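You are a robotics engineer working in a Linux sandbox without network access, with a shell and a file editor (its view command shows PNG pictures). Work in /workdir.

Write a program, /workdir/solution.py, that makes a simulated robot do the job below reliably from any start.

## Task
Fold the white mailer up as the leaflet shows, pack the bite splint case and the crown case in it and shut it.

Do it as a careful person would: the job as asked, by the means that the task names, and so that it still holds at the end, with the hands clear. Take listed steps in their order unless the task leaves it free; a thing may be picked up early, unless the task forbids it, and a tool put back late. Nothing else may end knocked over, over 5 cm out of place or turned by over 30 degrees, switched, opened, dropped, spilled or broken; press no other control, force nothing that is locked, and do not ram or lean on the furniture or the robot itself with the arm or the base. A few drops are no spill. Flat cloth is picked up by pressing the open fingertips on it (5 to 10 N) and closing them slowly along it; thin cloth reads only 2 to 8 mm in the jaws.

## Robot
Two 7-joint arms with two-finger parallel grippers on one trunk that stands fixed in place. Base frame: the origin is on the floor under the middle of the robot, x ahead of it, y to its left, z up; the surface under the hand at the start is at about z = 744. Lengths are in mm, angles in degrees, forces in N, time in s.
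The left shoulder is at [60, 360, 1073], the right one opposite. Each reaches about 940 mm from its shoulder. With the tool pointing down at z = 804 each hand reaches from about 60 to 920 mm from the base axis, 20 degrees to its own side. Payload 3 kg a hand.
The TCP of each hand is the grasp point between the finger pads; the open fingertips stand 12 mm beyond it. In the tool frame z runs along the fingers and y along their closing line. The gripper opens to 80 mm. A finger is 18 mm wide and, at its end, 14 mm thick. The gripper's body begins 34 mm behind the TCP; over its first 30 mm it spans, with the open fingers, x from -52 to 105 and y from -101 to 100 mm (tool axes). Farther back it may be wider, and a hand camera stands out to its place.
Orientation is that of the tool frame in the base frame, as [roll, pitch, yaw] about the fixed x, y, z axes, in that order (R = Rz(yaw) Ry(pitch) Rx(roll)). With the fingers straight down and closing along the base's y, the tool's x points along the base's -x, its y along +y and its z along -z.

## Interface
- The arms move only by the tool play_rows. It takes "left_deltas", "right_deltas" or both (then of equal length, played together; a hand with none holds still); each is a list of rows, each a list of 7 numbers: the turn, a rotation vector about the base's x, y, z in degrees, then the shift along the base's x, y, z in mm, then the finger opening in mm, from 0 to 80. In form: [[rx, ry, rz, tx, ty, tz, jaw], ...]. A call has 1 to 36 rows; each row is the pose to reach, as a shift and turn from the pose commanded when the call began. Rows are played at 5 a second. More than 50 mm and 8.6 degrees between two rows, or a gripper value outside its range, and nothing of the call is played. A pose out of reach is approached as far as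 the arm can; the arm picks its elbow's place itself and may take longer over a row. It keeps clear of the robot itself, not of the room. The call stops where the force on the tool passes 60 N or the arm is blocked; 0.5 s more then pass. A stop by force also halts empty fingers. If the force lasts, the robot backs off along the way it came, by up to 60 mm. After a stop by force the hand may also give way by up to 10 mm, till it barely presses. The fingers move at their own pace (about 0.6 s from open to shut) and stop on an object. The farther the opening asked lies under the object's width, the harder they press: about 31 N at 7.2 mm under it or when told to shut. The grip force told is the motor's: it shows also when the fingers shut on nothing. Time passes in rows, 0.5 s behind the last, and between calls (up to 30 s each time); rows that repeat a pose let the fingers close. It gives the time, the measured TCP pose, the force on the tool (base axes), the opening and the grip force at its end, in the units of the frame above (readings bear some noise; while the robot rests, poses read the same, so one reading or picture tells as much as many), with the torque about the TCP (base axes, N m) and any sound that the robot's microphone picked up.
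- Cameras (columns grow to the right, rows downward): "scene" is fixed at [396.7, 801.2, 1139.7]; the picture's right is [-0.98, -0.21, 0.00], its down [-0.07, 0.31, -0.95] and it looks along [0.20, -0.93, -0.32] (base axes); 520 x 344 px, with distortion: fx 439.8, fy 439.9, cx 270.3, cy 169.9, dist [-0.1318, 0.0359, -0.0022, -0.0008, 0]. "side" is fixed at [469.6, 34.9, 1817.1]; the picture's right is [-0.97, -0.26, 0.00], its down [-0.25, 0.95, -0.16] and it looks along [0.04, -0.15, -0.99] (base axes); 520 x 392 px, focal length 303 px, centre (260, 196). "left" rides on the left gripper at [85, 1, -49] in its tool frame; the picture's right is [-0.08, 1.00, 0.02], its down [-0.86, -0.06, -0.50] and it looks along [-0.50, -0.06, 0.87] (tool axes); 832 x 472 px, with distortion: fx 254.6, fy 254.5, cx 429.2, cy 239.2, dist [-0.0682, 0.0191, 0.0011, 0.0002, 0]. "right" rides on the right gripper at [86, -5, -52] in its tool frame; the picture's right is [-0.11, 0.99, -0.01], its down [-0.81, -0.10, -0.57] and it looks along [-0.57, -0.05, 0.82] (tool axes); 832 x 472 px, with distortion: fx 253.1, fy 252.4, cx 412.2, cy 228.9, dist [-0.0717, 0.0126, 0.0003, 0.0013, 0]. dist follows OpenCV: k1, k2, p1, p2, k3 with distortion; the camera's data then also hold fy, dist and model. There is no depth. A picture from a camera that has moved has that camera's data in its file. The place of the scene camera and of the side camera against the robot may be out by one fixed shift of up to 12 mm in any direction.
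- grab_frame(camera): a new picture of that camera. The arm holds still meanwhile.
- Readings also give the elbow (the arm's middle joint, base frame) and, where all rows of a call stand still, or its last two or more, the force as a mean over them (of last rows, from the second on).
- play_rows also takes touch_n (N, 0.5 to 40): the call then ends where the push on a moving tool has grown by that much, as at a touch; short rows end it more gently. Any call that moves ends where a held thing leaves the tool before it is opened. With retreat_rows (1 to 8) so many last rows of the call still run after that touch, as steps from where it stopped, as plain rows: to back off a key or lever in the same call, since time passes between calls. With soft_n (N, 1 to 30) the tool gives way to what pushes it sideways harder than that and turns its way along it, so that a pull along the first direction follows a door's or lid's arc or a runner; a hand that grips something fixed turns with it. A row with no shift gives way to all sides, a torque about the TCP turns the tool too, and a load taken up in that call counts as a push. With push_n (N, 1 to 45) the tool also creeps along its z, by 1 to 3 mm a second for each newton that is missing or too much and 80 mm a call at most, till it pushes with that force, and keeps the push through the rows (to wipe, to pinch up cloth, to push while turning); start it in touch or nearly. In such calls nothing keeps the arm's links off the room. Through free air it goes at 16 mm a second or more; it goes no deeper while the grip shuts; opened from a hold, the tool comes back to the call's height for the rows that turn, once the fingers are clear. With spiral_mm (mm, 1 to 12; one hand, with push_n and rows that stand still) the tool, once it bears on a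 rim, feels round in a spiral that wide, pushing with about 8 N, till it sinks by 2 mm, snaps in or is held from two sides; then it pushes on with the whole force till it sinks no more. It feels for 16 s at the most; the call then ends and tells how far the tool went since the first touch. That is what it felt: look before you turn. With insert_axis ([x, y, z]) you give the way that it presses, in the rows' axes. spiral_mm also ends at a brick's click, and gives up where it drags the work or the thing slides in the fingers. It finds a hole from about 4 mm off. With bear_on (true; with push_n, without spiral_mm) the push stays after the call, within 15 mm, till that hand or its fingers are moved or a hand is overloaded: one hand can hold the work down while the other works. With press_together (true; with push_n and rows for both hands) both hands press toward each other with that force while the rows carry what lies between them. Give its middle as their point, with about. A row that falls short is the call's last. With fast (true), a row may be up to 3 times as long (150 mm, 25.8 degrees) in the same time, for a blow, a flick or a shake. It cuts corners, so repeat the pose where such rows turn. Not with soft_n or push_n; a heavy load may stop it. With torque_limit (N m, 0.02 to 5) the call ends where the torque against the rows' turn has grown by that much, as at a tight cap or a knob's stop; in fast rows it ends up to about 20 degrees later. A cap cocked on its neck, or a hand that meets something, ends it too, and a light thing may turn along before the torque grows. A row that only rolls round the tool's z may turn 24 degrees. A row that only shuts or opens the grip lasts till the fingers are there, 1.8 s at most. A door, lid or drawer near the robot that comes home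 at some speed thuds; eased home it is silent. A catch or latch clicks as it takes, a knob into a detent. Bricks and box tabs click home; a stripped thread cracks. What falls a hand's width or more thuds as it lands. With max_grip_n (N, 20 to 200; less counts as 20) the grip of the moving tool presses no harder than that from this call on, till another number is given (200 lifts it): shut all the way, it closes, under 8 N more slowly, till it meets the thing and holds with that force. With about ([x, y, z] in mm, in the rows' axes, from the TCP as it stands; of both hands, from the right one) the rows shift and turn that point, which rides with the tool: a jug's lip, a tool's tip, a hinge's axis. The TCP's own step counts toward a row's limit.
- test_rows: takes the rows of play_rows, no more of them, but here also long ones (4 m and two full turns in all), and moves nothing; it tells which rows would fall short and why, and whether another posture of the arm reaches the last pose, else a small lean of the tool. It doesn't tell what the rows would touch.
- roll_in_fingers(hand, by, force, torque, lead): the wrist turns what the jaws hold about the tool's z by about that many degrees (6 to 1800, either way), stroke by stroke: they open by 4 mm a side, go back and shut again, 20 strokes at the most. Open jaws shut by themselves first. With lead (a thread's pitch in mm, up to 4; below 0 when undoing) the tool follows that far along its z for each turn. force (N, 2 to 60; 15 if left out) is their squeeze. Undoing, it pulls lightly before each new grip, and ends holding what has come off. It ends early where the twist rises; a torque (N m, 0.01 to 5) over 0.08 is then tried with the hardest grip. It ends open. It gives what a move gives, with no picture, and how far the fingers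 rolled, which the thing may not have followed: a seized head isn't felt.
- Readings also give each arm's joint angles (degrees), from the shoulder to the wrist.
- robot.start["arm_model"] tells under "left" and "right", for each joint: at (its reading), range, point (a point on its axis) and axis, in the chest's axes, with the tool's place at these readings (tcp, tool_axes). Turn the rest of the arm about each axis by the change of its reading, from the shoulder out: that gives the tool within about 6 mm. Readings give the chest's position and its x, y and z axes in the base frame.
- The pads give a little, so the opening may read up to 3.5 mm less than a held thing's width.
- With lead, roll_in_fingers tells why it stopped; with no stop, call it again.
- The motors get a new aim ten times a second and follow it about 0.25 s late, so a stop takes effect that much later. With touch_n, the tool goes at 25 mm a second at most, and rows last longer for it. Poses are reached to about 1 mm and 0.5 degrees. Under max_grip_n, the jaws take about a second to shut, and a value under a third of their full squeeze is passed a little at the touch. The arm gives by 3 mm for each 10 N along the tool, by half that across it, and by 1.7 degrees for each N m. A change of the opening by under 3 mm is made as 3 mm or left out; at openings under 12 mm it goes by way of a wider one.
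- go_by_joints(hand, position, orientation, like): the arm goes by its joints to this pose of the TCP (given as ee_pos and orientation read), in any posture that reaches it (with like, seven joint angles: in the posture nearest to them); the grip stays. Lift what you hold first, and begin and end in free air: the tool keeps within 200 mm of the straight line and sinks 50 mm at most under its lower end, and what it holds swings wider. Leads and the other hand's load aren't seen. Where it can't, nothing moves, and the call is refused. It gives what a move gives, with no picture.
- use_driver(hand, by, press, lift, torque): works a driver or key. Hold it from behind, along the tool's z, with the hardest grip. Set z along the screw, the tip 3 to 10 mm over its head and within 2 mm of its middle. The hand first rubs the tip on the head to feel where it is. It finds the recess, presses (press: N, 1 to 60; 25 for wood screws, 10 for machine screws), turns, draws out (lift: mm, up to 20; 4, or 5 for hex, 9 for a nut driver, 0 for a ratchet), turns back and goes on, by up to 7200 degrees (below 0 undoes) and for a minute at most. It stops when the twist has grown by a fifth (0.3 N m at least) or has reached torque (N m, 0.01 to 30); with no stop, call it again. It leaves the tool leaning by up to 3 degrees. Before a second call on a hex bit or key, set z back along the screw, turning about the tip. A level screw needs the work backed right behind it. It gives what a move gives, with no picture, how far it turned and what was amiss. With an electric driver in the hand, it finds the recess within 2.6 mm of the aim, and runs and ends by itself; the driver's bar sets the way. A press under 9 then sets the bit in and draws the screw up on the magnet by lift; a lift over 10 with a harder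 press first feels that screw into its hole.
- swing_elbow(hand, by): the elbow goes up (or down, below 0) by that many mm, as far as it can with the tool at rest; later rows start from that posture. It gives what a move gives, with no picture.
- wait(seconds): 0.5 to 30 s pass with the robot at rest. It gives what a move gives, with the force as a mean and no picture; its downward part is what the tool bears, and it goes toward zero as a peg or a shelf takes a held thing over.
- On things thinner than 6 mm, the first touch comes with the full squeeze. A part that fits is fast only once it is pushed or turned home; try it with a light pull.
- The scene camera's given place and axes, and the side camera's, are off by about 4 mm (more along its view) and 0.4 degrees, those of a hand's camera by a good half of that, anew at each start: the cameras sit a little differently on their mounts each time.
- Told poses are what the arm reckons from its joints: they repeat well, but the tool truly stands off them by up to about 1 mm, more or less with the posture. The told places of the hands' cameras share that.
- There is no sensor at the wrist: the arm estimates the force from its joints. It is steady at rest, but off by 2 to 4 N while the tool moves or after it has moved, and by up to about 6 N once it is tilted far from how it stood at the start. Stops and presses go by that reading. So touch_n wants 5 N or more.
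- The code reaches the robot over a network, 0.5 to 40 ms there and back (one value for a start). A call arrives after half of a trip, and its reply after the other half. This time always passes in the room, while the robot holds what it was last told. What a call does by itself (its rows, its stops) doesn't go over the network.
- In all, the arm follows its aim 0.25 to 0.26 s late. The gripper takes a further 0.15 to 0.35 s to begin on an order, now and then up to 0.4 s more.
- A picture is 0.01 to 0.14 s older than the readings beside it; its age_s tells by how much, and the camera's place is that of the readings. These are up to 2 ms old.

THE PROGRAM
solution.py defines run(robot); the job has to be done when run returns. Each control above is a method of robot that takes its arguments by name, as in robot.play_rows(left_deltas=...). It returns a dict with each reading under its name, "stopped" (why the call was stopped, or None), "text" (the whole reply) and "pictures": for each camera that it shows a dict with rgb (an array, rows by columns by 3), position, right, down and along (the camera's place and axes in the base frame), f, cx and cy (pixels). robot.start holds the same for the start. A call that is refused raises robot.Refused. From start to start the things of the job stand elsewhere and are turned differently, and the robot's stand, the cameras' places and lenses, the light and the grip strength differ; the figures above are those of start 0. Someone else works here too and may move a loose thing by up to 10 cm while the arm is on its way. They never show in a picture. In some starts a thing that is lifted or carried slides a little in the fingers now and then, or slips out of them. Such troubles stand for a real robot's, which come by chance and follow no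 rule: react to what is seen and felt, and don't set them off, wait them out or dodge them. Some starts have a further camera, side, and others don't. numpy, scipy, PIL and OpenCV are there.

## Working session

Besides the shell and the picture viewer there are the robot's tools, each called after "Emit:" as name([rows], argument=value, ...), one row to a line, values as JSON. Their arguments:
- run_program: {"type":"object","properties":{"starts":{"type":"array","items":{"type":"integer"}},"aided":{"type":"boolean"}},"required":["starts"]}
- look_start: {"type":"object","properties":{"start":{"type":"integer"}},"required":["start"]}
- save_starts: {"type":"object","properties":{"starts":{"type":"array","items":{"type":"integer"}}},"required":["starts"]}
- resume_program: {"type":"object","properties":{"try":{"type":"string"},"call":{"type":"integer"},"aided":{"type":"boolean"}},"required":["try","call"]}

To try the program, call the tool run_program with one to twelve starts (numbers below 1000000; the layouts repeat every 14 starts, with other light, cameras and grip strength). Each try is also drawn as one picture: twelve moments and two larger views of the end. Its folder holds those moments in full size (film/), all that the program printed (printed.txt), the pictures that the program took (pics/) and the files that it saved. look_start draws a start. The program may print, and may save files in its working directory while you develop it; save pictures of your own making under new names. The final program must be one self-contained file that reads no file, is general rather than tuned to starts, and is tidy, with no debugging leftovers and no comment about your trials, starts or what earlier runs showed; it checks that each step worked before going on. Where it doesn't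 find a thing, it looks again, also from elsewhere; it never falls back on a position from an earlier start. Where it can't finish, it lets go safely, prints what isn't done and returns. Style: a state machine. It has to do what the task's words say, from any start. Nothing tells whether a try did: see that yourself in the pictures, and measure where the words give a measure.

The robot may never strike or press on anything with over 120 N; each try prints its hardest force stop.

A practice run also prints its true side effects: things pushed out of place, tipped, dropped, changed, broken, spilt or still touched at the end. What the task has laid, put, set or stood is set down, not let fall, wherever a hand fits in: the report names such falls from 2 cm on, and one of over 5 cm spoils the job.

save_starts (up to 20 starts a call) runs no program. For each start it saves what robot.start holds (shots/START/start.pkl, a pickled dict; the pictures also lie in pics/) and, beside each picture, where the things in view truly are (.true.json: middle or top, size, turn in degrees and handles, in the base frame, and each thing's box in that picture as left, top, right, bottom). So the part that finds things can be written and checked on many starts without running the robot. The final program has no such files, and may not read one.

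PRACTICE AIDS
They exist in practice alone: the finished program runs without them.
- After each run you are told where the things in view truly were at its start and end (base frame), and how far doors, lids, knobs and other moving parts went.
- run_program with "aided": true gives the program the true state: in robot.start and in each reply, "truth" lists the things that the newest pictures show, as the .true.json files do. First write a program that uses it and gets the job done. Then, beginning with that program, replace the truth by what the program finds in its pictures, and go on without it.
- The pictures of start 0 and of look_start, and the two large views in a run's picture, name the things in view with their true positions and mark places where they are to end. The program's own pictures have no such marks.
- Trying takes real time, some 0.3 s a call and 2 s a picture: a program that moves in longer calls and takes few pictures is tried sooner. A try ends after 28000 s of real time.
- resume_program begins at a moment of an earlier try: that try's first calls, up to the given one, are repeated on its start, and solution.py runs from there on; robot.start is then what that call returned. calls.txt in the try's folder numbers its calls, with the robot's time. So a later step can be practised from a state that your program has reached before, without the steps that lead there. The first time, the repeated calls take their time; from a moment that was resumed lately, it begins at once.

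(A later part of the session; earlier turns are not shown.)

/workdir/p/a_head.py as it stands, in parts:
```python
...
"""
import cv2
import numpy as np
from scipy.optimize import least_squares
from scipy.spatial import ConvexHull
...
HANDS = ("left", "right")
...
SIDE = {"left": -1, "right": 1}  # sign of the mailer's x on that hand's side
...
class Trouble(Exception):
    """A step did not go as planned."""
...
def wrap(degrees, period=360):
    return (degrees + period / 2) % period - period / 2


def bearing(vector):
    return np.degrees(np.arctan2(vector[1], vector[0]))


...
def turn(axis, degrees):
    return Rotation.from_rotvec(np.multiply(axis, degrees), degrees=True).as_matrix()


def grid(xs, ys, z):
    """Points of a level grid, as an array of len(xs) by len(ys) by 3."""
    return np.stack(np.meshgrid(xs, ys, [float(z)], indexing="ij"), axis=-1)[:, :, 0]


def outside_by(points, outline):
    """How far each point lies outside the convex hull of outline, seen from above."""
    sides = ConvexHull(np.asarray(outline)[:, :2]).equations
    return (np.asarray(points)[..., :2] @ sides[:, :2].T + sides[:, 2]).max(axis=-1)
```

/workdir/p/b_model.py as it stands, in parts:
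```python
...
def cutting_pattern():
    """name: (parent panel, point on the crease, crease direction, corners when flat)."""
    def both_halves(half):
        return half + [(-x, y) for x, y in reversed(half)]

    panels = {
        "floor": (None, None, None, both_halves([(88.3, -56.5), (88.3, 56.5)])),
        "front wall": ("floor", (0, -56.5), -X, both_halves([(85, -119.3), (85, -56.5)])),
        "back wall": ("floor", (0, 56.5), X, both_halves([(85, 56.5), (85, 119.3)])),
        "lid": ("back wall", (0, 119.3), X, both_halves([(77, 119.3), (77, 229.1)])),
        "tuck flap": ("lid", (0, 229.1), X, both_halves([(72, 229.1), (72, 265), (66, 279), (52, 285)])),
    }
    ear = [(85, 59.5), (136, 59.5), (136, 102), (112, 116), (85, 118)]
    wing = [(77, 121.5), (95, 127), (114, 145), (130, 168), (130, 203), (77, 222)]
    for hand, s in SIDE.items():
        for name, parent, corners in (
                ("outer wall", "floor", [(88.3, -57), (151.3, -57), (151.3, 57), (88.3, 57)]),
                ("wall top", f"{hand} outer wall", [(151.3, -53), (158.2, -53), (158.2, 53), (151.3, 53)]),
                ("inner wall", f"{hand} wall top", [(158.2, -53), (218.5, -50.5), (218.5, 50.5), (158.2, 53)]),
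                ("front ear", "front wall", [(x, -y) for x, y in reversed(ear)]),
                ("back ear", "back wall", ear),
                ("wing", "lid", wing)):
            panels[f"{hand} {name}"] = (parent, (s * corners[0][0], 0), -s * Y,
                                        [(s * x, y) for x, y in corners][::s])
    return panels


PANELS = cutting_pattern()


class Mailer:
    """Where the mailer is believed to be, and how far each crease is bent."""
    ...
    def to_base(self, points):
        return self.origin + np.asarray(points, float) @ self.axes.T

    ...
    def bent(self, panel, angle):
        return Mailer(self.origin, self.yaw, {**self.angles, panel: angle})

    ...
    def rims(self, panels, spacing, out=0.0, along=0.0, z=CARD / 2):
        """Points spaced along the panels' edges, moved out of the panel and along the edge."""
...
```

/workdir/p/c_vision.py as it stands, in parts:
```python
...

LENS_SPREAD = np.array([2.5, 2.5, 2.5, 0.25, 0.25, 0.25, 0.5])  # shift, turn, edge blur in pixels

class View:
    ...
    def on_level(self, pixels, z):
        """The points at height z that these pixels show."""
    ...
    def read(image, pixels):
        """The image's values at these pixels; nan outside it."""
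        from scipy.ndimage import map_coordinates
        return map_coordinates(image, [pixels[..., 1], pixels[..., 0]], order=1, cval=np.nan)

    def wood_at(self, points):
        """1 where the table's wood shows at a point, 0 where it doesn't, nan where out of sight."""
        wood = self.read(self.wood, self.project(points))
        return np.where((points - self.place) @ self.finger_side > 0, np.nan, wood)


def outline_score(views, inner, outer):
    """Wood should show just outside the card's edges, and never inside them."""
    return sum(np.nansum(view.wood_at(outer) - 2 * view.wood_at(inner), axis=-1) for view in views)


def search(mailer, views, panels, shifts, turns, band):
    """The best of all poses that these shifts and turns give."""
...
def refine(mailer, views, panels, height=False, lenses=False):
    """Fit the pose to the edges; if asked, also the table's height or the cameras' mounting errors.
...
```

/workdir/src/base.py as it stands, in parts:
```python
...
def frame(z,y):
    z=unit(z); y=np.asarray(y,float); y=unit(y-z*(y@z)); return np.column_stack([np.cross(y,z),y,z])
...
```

View /workdir/v/a.png

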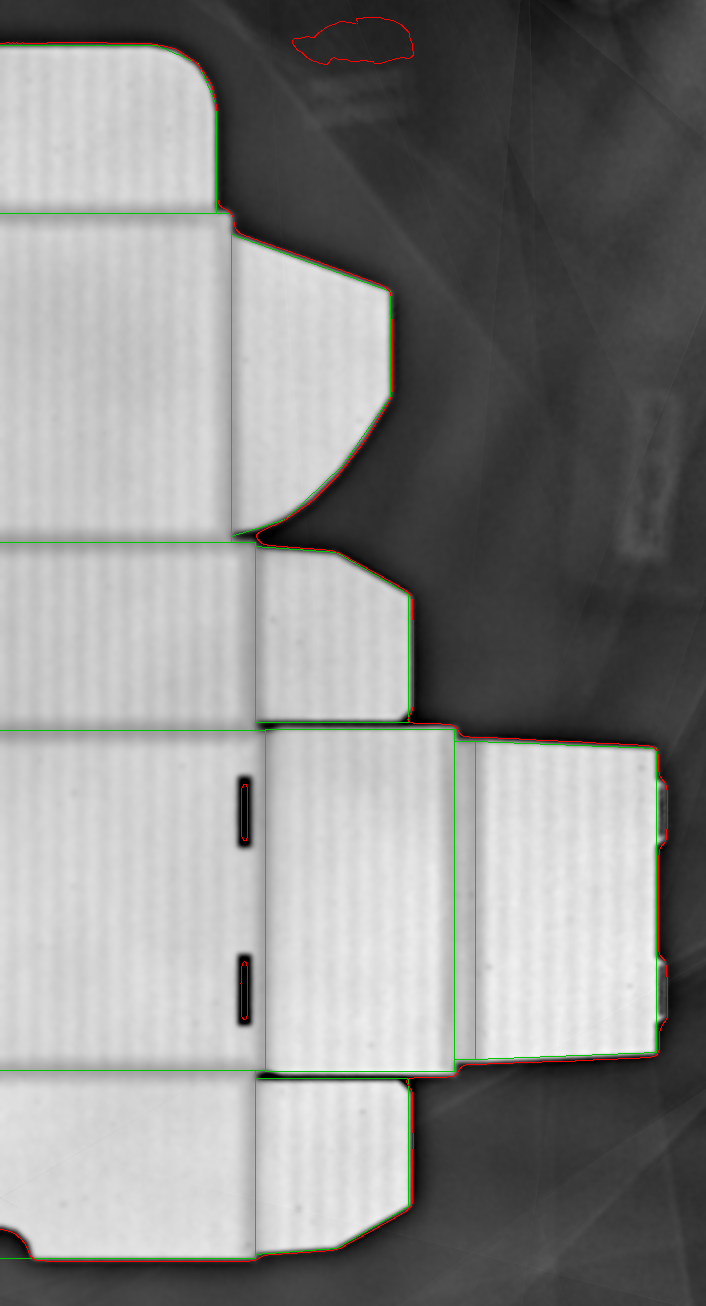

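```bash
cd /workdir && python3 - <<'E'
import re
s=open('p/b_model.py').read()
s=s.replace('[(72, 229.1), (72, 265), (66, 279), (52, 285)]','[(71.5, 229.1), (71.5, 266), (65.5, 278.5), (53, 284.5)]')
s=s.replace('wing = [(77, 121.5), (95, 127), (114, 145), (130, 168), (130, 203), (77, 222)]','''wing = [(77, 121.5), (95, 127.5), (114, 145), (129.5, 168), (129.5, 203), (77, 222)]
    tabbed = [(158.2, -53), (218.5, -50.5), (218.5, -40), (221.2, -39), (221.2, -20), (218.5, -19)]''')
s=s.replace('[(158.2, -53), (218.5, -50.5), (218.5, 50.5), (158.2, 53)]','tabbed + [(x, -y) for x, y in reversed(tabbed)]')
open('p/b_model.py','w').write(s)
s=open('p/a_head.py').read()
s=s.replace('import cv2\nimport numpy as np\n','from collections import Counter, namedtuple\nfrom itertools import product\n\nimport cv2\nimport numpy as np\nfrom scipy import ndimage\n')
open('p/a_head.py','w').write(s)
s=open('p/c_vision.py').read()
s=s.replace('''        from scipy.ndimage import map_coordinates
        return map_coordinates(''','''        return ndimage.map_coordinates(''')
s+='''def find_blank(views):
    """The flat blank, wherever it lies on the table, with the table's height."""
    mailer = Mailer([0, 0, TABLE_ABOUT], 0)
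    anywhere = grid(np.arange(420, 900, 14), np.arange(-500, 501, 14), 0)
    mailer = search(mailer, views, PANELS, anywhere, range(0, 360, 8), band=14)
    nearby = grid(np.arange(-15, 16, 5), np.arange(-15, 16, 5), 0)
    mailer = search(mailer, views, PANELS, np.array([nearby + z * Z for z in range(-24, 25, 8)]),
                    range(-6, 7, 2), band=6)
    mailer, agreeing = refine(mailer, views, PANELS, height=True)
    if agreeing < 700:
        raise Trouble("the flat mailer is not to be seen")
    return mailer


def crease_angle(mailer, views, panel, candidates):
    """The bend of a panel's crease that agrees best with the pictures."""
    carried = [panel]
    for name, (parent, *_) in PANELS.items():
        if parent in carried:
            carried.append(name)
    inner, outer = (np.array([mailer.to_base(mailer.bent(panel, angle).rims(carried, 4, out)) for angle in candidates])
                    for out in (-4, 4))
    scores = outline_score(views, inner, outer)
    return float(np.median(np.array(candidates)[scores > scores.max() - 1]))


Case = namedtuple("Case", "place yaw length width")
CASE_SIZES = {"bite splint case": (78, 54, 20.5), "crown case": (50, 50, 18)}


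def find_case(name, views, table):
    """The patch of the case's colour on the table that has most nearly the case's size, or None."""
    length, width, height = CASE_SIZES[name]
    found = []
    for view in views:
        patches = cv2.morphologyEx(np.uint8(view.colours[name]), cv2.MORPH_OPEN, np.ones((3, 3), np.uint8))
        patches = cv2.morphologyEx(patches, cv2.MORPH_CLOSE, np.ones((15, 15), np.uint8))
        for contour in cv2.findContours(patches, cv2.RETR_EXTERNAL, cv2.CHAIN_APPROX_SIMPLE)[0]:
            if cv2.contourArea(contour) < 100:
                continue
            outline = cv2.convexHull(contour)[:, 0]
            # A block's footprint is what its outline covers both at its foot and at its top.
            area, footprint = cv2.intersectConvexConvex(*(
                cv2.convexHull(np.float32(view.on_level(outline, table.height + z)[:, :2])) for z in (0, height)))
            if area < 500:
                continue
            middle, sides, yaw = cv2.minAreaRect(footprint)
            case = Case(np.array([*middle, table.height]), yaw + 90 * (sides[0] < sides[1]), max(sides), min(sides))
            misfit = np.abs(np.log([case.length / length, case.width / width])).sum()
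            if misfit < 0.6 and table.margin(case.place) > -10:
                found.append((misfit + np.linalg.norm(case.place - view.place) / 1000, case))
    return min(found, key=lambda item: item[0])[1] if found else None


class Table:
    """The table's outline and height, and what stands on it besides the things of the job."""

    CELL = 8

    def __init__(self, views, height):
        self.height = height
        self.cells = grid(np.arange(280, 1120, self.CELL), np.arange(-800, 801, self.CELL), height)
        seen = np.array([view.wood_at(self.cells) for view in views])
        self.bare = ndimage.binary_opening((seen > 0.5).sum(axis=0) > (seen < 0.5).sum(axis=0), iterations=1)
        patches, count = ndimage.label(ndimage.binary_opening(self.bare, np.ones((5, 5))))
        if not count:
            raise Trouble("the table is not to be seen")
        sizes = np.bincount(patches.ravel())[patches] * (patches > 0)
        wood = self.cells[sizes > sizes.max() / 5]
        self.outline = wood[ConvexHull(wood[:, :2]).vertices]
        self.distances = None

    def note_obstacles(self, mailer, cases):
        taken = ~self.bare & (self.margin(self.cells) > 20) & (outside_by(self.cells, mailer.to_base(BLANK)) > 10)
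        for case in cases:
            taken &= np.linalg.norm(self.cells - case.place, axis=-1) > case.length / 2 + 25
        self.distances = ndimage.distance_transform_edt(~ndimage.binary_opening(taken, np.ones((3, 3)))) * self.CELL

    def margin(self, points):
        """How far inside the table's edge the points lie."""
        return -outside_by(points, self.outline)

    def room(self, points):
        """How far the points lie from the nearest obstacle."""
        index = np.moveaxis((points - self.cells[0, 0])[..., :2] / self.CELL, -1, 0)
        return ndimage.map_coordinates(self.distances, index, order=1, mode="nearest")


'''
s=s.replace('LENS_SPREAD =','TABLE_ABOUT = 744\nLENS_SPREAD =',1)
open('p/c_vision.py','w').write(s)
s=open('p/b_model.py').read()
s=s.replace('PANELS = cutting_pattern()\n','PANELS = cutting_pattern()\nBLANK = np.array([(x, y, 0) for *_, corners in PANELS.values() for x, y in corners])\n')
open('p/b_model.py','w').write(s)
E
cat > p/d_plan.py <<'E'
# ---------------------------------------------------------------- making room on the table

SHOULDERS = {"left": np.array([60, 360, 0]), "right": np.array([60, -360, 0])}
REACH = 785  # level distance from the shoulder, with the fingers straight down at the table
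WORK_X, WORK_YAW = 590, -90  # the blank is folded here, with its front wall toward the robot
PULL = 40  # the mailer is drawn this much nearer once its front wall is up
PIVOT = np.array([0, 50, 0])  # the blank needs the least room when it turns about this point
NOTCH = np.array([136, 57, 0])  # the inside corner between an ear and a side flap


def stretch(hand, points):
    return np.linalg.norm((points - SHOULDERS[hand])[..., :2], axis=-1)


def nearer_hand(point):
    return min(HANDS, key=lambda hand: stretch(hand, point))


def route(mailer, goal, turning_y):
    """The blank's poses on its way: it slides to where it has room, turns, and slides into place."""
    swing = wrap(goal.yaw - mailer.yaw)
    start, end = mailer.to_base(PIVOT), goal.to_base(PIVOT)
    stations = np.array([[start[0], start[1], 0], [end[0] - abs(swing) / 3, turning_y, 0],
                         [end[0], turning_y, swing], [end[0], end[1], swing]])
    poses = [mailer]
    for a, b in zip(stations, stations[1:]):
        for x, y, angle in np.linspace(a, b, 1 + int(np.ceil(np.linalg.norm((b - a) * [1, 1, 3]) / 12)))[1:]:
            yaw = mailer.yaw + angle
            poses.append(Mailer([x, y, start[2]] - turn(Z, yaw) @ PIVOT, yaw))
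    return poses


def best_stroke(poses):
    """The blank is moved between two fingertips in opposite notches.

    Gives the right hand's notch that gets farthest along the poses, and how many of them it covers.
    """
    strokes = []
    for signs in product((1, -1), (1, -1), (0,)):
        notch = NOTCH * signs
        right, left = (np.array([pose.to_base(s * 1.12 * notch) for pose in poses]) for s in (1, -1))
        slack = np.min([REACH - stretch("right", right), REACH - stretch("left", left),
                        3 * (86 - np.abs(wrap(bearing((left - right).T) - 90)))], axis=0)
        count = int(np.cumprod(slack > 0).sum())
        strokes.append((count, slack[:max(count, 1)].min(), notch))
    count, _, notch = max(strokes, key=lambda stroke: stroke[:2])
    return notch, count


def stroke_count(poses):
    count = best_stroke(poses)[1]
    if count == len(poses):
        return 1
    return 1 + stroke_count(poses[count - 1:]) if count > 1 else np.inf


def in_the_way(points, radius, poses):
    """Whether a thing of that radius at these points would meet the blank, the box or a hand."""
    goal = poses[-1]
    low_hands = goal.to_base([(x, y, 0) for x in (-345, 345) for y in (-PULL - 30, -PULL + 22)])
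    blocked = (outside_by(points, low_hands) < radius)
    blocked |= np.linalg.norm((points - goal.to_base(-PULL * Y))[..., :2], axis=-1) < 270
    for pose in poses[::-2]:
        blocked |= outside_by(points, pose.to_base(BLANK)) < radius + (18 if pose is goal else 8)
    return blocked


def parking_places(cases, poses, table):
    """New places for the cases that are in the way or hard to reach; None if there are none."""
    places, others = {}, [case.place for case in cases.values()]
    for name, case in cases.items():
        hand, radius = nearer_hand(case.place), np.hypot(case.length, case.width) / 2 - 3
        if stretch(hand, case.place) < REACH and not in_the_way(case.place, radius, poses):
            continue
        spots = table.cells[::2, ::2].reshape(-1, 3)
        spots = spots[(stretch(hand, spots) < REACH - 15) & (table.margin(spots) > radius + 12) & (table.room(spots) > 85)]
        spots = spots[~in_the_way(spots, radius + 10, poses)]
        for other in others:
            if other is not case.place:
                spots = spots[np.linalg.norm(spots - other, axis=1) > 130]
        if not len(spots):
            return None
        ease = np.minimum(table.margin(spots), radius + 50) - 0.3 * np.linalg.norm(spots - case.place, axis=1)
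        places[name] = spots[ease.argmax()]
        others.append(places[name])
    return places


Plan = namedtuple("Plan", "cost poses parking")


def plan_layout(mailer, cases, table):
    """Where to fold the mailer, by which way it gets there, and which cases have to move first."""
    supported = [(s * x, y, 0) for s in (-1, 1) for x, y in ((80, -PULL - 50), (235, -PULL), (235, 0))]
    plans = []
    for x, y in product((0, 20, 40), range(-150, 151, 30)):
        goal = Mailer([WORK_X + x, y, mailer.origin[2]], WORK_YAW)
        overhang = max(0, 8 - table.margin(goal.to_base(supported)).min())
        for turning_y in np.linspace(y, mailer.to_base(PIVOT)[1], 3):
            poses = route(mailer, goal, turning_y)
            rooms = [table.room(pose.to_base(BLANK)).min() for pose in poses]
            cost = 2 * x + abs(y) + 10 * overhang + 20 * (min(rooms[0], 16) - min(*rooms, 16))
            cost += 0.02 * abs(turning_y - y) + 20 * min(stroke_count(poses), 50)
            if all(cost < plan.cost for plan in plans):
                parking = parking_places(cases, poses, table)
                if parking is not None:
                    plans.append(Plan(cost + 20 * len(parking), poses, parking))
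    if not plans:
        raise Trouble("there is no room on the table to fold the mailer")
    return min(plans, key=lambda plan: plan.cost)


E
cat > p/e_arms.py <<'E'
# ---------------------------------------------------------------- moving

Waypoint = namedtuple("Waypoint", "place axes jaw", defaults=(None, None, None))  # None: as it is
STAY = Waypoint()
TIP = (0, 0, 12)  # between the fingertips, in the tool's frame
FINGERS_DOWN = np.array([[0, -1, 0], [-1, 0, 0], [0, 0, -1]])  # in the mailer's frame, camera at the front
ELBOW_UP = [10, -1.5, 2, 139, 0, 42.5, -33]


def poser(frame, hand):
    """A maker of waypoints in the mailer's frame. They are written for the right hand and mirrored for the left.

    The tool's point goes to x, y, z. The hand spins about the vertical, then its wrist leans
    outward and tilts toward the lid.
    """
    s = SIDE[hand]

    def at(x, y, z, jaw=None, spin=0, lean=0, tilt=0, point=TIP):
        axes = frame.axes @ turn(X, -tilt) @ turn(Y, s * lean) @ turn(Z, s * spin) @ FINGERS_DOWN
        return Waypoint(frame.to_base([s * x, y, z]) - axes @ np.multiply(point, [1, s, 1]), axes, jaw)

    return at


class Arms:
    """Plays waypoints as rows and keeps track of what the arms were last told."""

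    def __init__(self, robot):
        self.robot, self.reading, self.clicks, self.carrying = robot, robot.start, 0, None
        self.told = {hand: Waypoint(*self.pose(hand), np.clip(self.width(hand), 0, 80)) for hand in HANDS}

    def call(self, control, **arguments):
        try:
            reply = getattr(self.robot, control)(**arguments)
        except self.robot.Refused as refusal:
            raise Trouble(f"the robot refused: {refusal}") from refusal
        if "left_ee_pos" in reply:
            self.reading = reply
        self.clicks += str(reply.get("heard")).count("click")
        return reply

    def pose(self, hand):
        return (np.array(self.reading[f"{hand}_ee_pos"], float),
                Rotation.from_euler("xyz", self.reading[f"{hand}_orientation"], degrees=True).as_matrix())

    def tip(self, hand):
        place, axes = self.pose(hand)
        return place + axes @ TIP

    def width(self, hand):
        return self.reading[f"{hand}_width"]

    def force(self, hand):
        return np.array(self.reading[f"{hand}_contact_force"], float)

    def take_over(self, hand, loaded=False):
        """Go on from the measured pose; a loaded arm was told to be farther in than it is."""
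        place, axes = self.pose(hand)
        if loaded:
            place -= axes @ (self.force(hand) @ axes * [0.17, 0.17, 0.33])
        self.told[hand] = Waypoint(place, axes, self.told[hand].jaw)

    def rows(self, hand, waypoints, step, swing):
        """Split the way into rows. In long steps the jaws go at once, in short ones along with the hand."""
        rows, last = [], self.told[hand]
        for waypoint in waypoints:
            goal = Waypoint(*(old if new is None else new for old, new in zip(last, waypoint)))
            twist = Rotation.from_matrix(goal.axes @ last.axes.T).as_rotvec(degrees=True)
            count = int(np.ceil(max(1, np.linalg.norm(goal.place - last.place) / step, np.linalg.norm(twist) / swing)))
            rows += [Waypoint(last.place + (goal.place - last.place) * part, turn(twist, part) @ last.axes,
                              goal.jaw if step > 8 else last.jaw + (goal.jaw - last.jaw) * part)
                     for part in np.arange(1, count + 1) / count]
            last = goal
        return rows

    def delta(self, hand, row):
        twist = Rotation.from_matrix(row.axes @ self.told[hand].axes.T).as_rotvec(degrees=True)
        return [float(value) for value in (*twist, *(row.place - self.told[hand].place), np.clip(row.jaw, 0, 80))]

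    def move_together(self, ways, step=40, swing=8, **options):
        """Move the hands along their waypoints. Tells whether a touch that was asked for ended it."""
        rows = {hand: self.rows(hand, waypoints, step, swing) for hand, waypoints in ways.items()}
        count, done = max(map(len, rows.values())), 0
        rows = {hand: way + way[-1:] * (count - len(way)) for hand, way in rows.items()}
        while done < count:
            deltas = {f"{hand}_deltas": [self.delta(hand, row) for row in way[done:done + 36]]
                      for hand, way in rows.items()}
            reason = self.call("play_rows", **deltas, **options)["stopped"]
            if reason:
                for hand in rows:
                    self.take_over(hand)
                if "held thing left" in reason and not self.carrying:  # card that slid out of a pinch
                    done = min(done + int(reason.split("row ")[1].split()[0]), count - 1)
                    return self.move_together({hand: way[done:] for hand, way in rows.items()}, **options)
                if "touch_n" in options and "held thing left" not in reason:
                    return True
                raise Trouble(f"the arm stopped: {reason}")
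            done = min(done + 36, count)
            for hand, way in rows.items():
                self.told[hand] = way[done - 1]
                if "push_n" in options:
                    self.take_over(hand, loaded=True)
                else:
                    self.check_arrival(hand)
        return False

    def check_arrival(self, hand):
        for _ in range(2):
            gap = np.linalg.norm(self.pose(hand)[0] - self.told[hand].place)
            if gap < 6 + 0.45 * np.linalg.norm(self.force(hand)):
                return
            self.wait(0.5)
        self.take_over(hand)
        raise Trouble(f"the {hand} arm fell short by {gap:.0f} mm")

    def move(self, hand, *waypoints, **options):
        return self.move_together({hand: waypoints}, **options)

    def shift(self, hand, by, **options):
        return self.move(hand, Waypoint(self.told[hand].place + by), **options)

    def jaws(self, hand, opening, **options):
        self.move(hand, Waypoint(jaw=opening), **options)

    def push(self, hand, newtons, rows=5, **options):
        self.move(hand, *[STAY] * rows, push_n=newtons, **options)

    def ease_off(self, hand, by=20):
        """End a push by rising slowly."""
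        self.take_over(hand, loaded=True)
        self.shift(hand, by * Z, step=3)
        self.take_over(hand)

    def wait(self, seconds):
        self.call("wait", seconds=seconds)

    def raise_elbow(self, hand):
        place, axes, _ = self.told[hand]
        self.call("go_by_joints", hand=hand, position=place.tolist(), like=ELBOW_UP,
                  orientation=Rotation.from_matrix(axes).as_euler("xyz", degrees=True).tolist())
        self.wait(0.5)
        self.take_over(hand)


E
grep -h "NOTE" runs/*/log.txt | sed -E 's/[0-9.]+/N/g' | sort | uniq -c | sort -rn | cut -c1-260 | head -20; grep -E "^(grip|over|in|open|pushed|bite|crown)" runs/034_start5/log.txt | cut -c1-110
```

```text
     14 NOTE ['left hand out of reach, approached as far as the arm can: row N (row N: the arm would meet the other arm; short by N mm and N degrees)']
     10 NOTE ['stops so far: N, the hardest at N N']
      3 NOTE ['right hand out of reach, approached as far as the arm can: row N (row N: the arm would meet the other arm; short by N mm and N degrees)']
      2 NOTE ['stopped in row N (left hand): the held thing left the tool; the commanded pose is now the measured one']
      2 NOTE ['right hand out of reach, approached as far as the arm can: row N (row N: joint N at its end (N is at the shoulder); short by N mm and N degrees)']
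      2 NOTE ['heard: click, click']
      2 NOTE ["right hand out of reach, approached as far as the arm can: row N (row N: the arm would meet the robot's body; short by N mm and N degrees)"]
      1 NOTE ['the left forearm leant on something, up to N N']
      1 NOTE ['right hand out of reach, approached as far as the arm can: row N (row N: the arm is stretched; short by N mm and N degrees)']
bite splint case [363.61006893  36.07932612  10.2       ] [72.0, 50.0, 20.0] 173.0
grip t422 |r 362.9,35.3,9.8 F -1.4,0.2,1.9 w48.8 | Lw=-2 LFe=90 LBe=90 RBe=90 Lo=90 Lt=89 Li=90 Ro=90 Rt=89 Ri
over t427 |r 21.7,-0.7,89.2 F 0.8,0.3,0.0 w48.8 | F=90 B=89 lid=-1 RBe=90 Lo=90 Lt=89 Li=90 Ro=90 Rt=89 Ri=90 
in t430 |r 21.1,-0.5,21.3 F -0.7,-0.4,0.2 w48.8 | F=90 B=89 lid=-1 LFe=90 LBe=90 RBe=90 Lo=90 Lt=89 Li=90 Ro=9
open t432 |r 21.1,-0.2,21.1 F -0.5,-0.6,0.2 w52.8 | F=90 B=89 lid=-1 LFe=90 LBe=90 RBe=90 Lo=90 Lt=89 Li=90 Ro
bite splint case [20.97122023  1.09905508 13.2       ] [72.0, 50.0, 20.0] 89.99999999999999
pushed t438 |r -4.5,-0.1,20.4 F -2.5,-0.5,0.2 w0.0 | F=90 B=89 lid=-1 LFe=90 LBe=90 RBe=90 Lo=90 Lt=89 Li=90 R
bite splint case [33.95340418  1.77942251 13.2       ] [72.0, 50.0, 20.0] 88.99999999999999
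crown case [-336.41224947   75.49700926    9.2       ] [47.0, 47.0, 18.0] 71.99999999999999
grip t448 |l -336.8,75.3,9.8 F -0.6,-0.6,-1.0 w46.0 | Lw=-2 LFe=90 LBe=90 RBe=90 Lo=90 Lt=89 Li=90 Ro=90 Rt=89
over t453 |l -25.2,-0.4,90.0 F -0.7,-0.0,-1.8 w46.0 | F=90 B=89 lid=-1 Lw=-2 LFe=90 LBe=90 Lo=90 Lt=89 Li=90 R
in t457 |l -24.2,0.5,22.6 F -1.0,1.0,3.5 w46.0 | F=90 B=89 lid=-1 LFe=90 LBe=90 RBe=90 Lo=90 Lt=89 Li=90 Ro=90
open t458 |l -24.0,0.5,22.8 F -0.2,0.8,3.7 w50.0 | F=90 B=89 lid=-1 LFe=90 LBe=90 RBe=90 Lo=90 Lt=89 Li=90 Ro=
crown case [-24.07178075   0.74119612  12.2       ] [47.0, 47.0, 18.0] 89.99999999999999
crown case [-24.07178075   0.74119612  12.2       ] [47.0, 47.0, 18.0] 89.99999999999999
```

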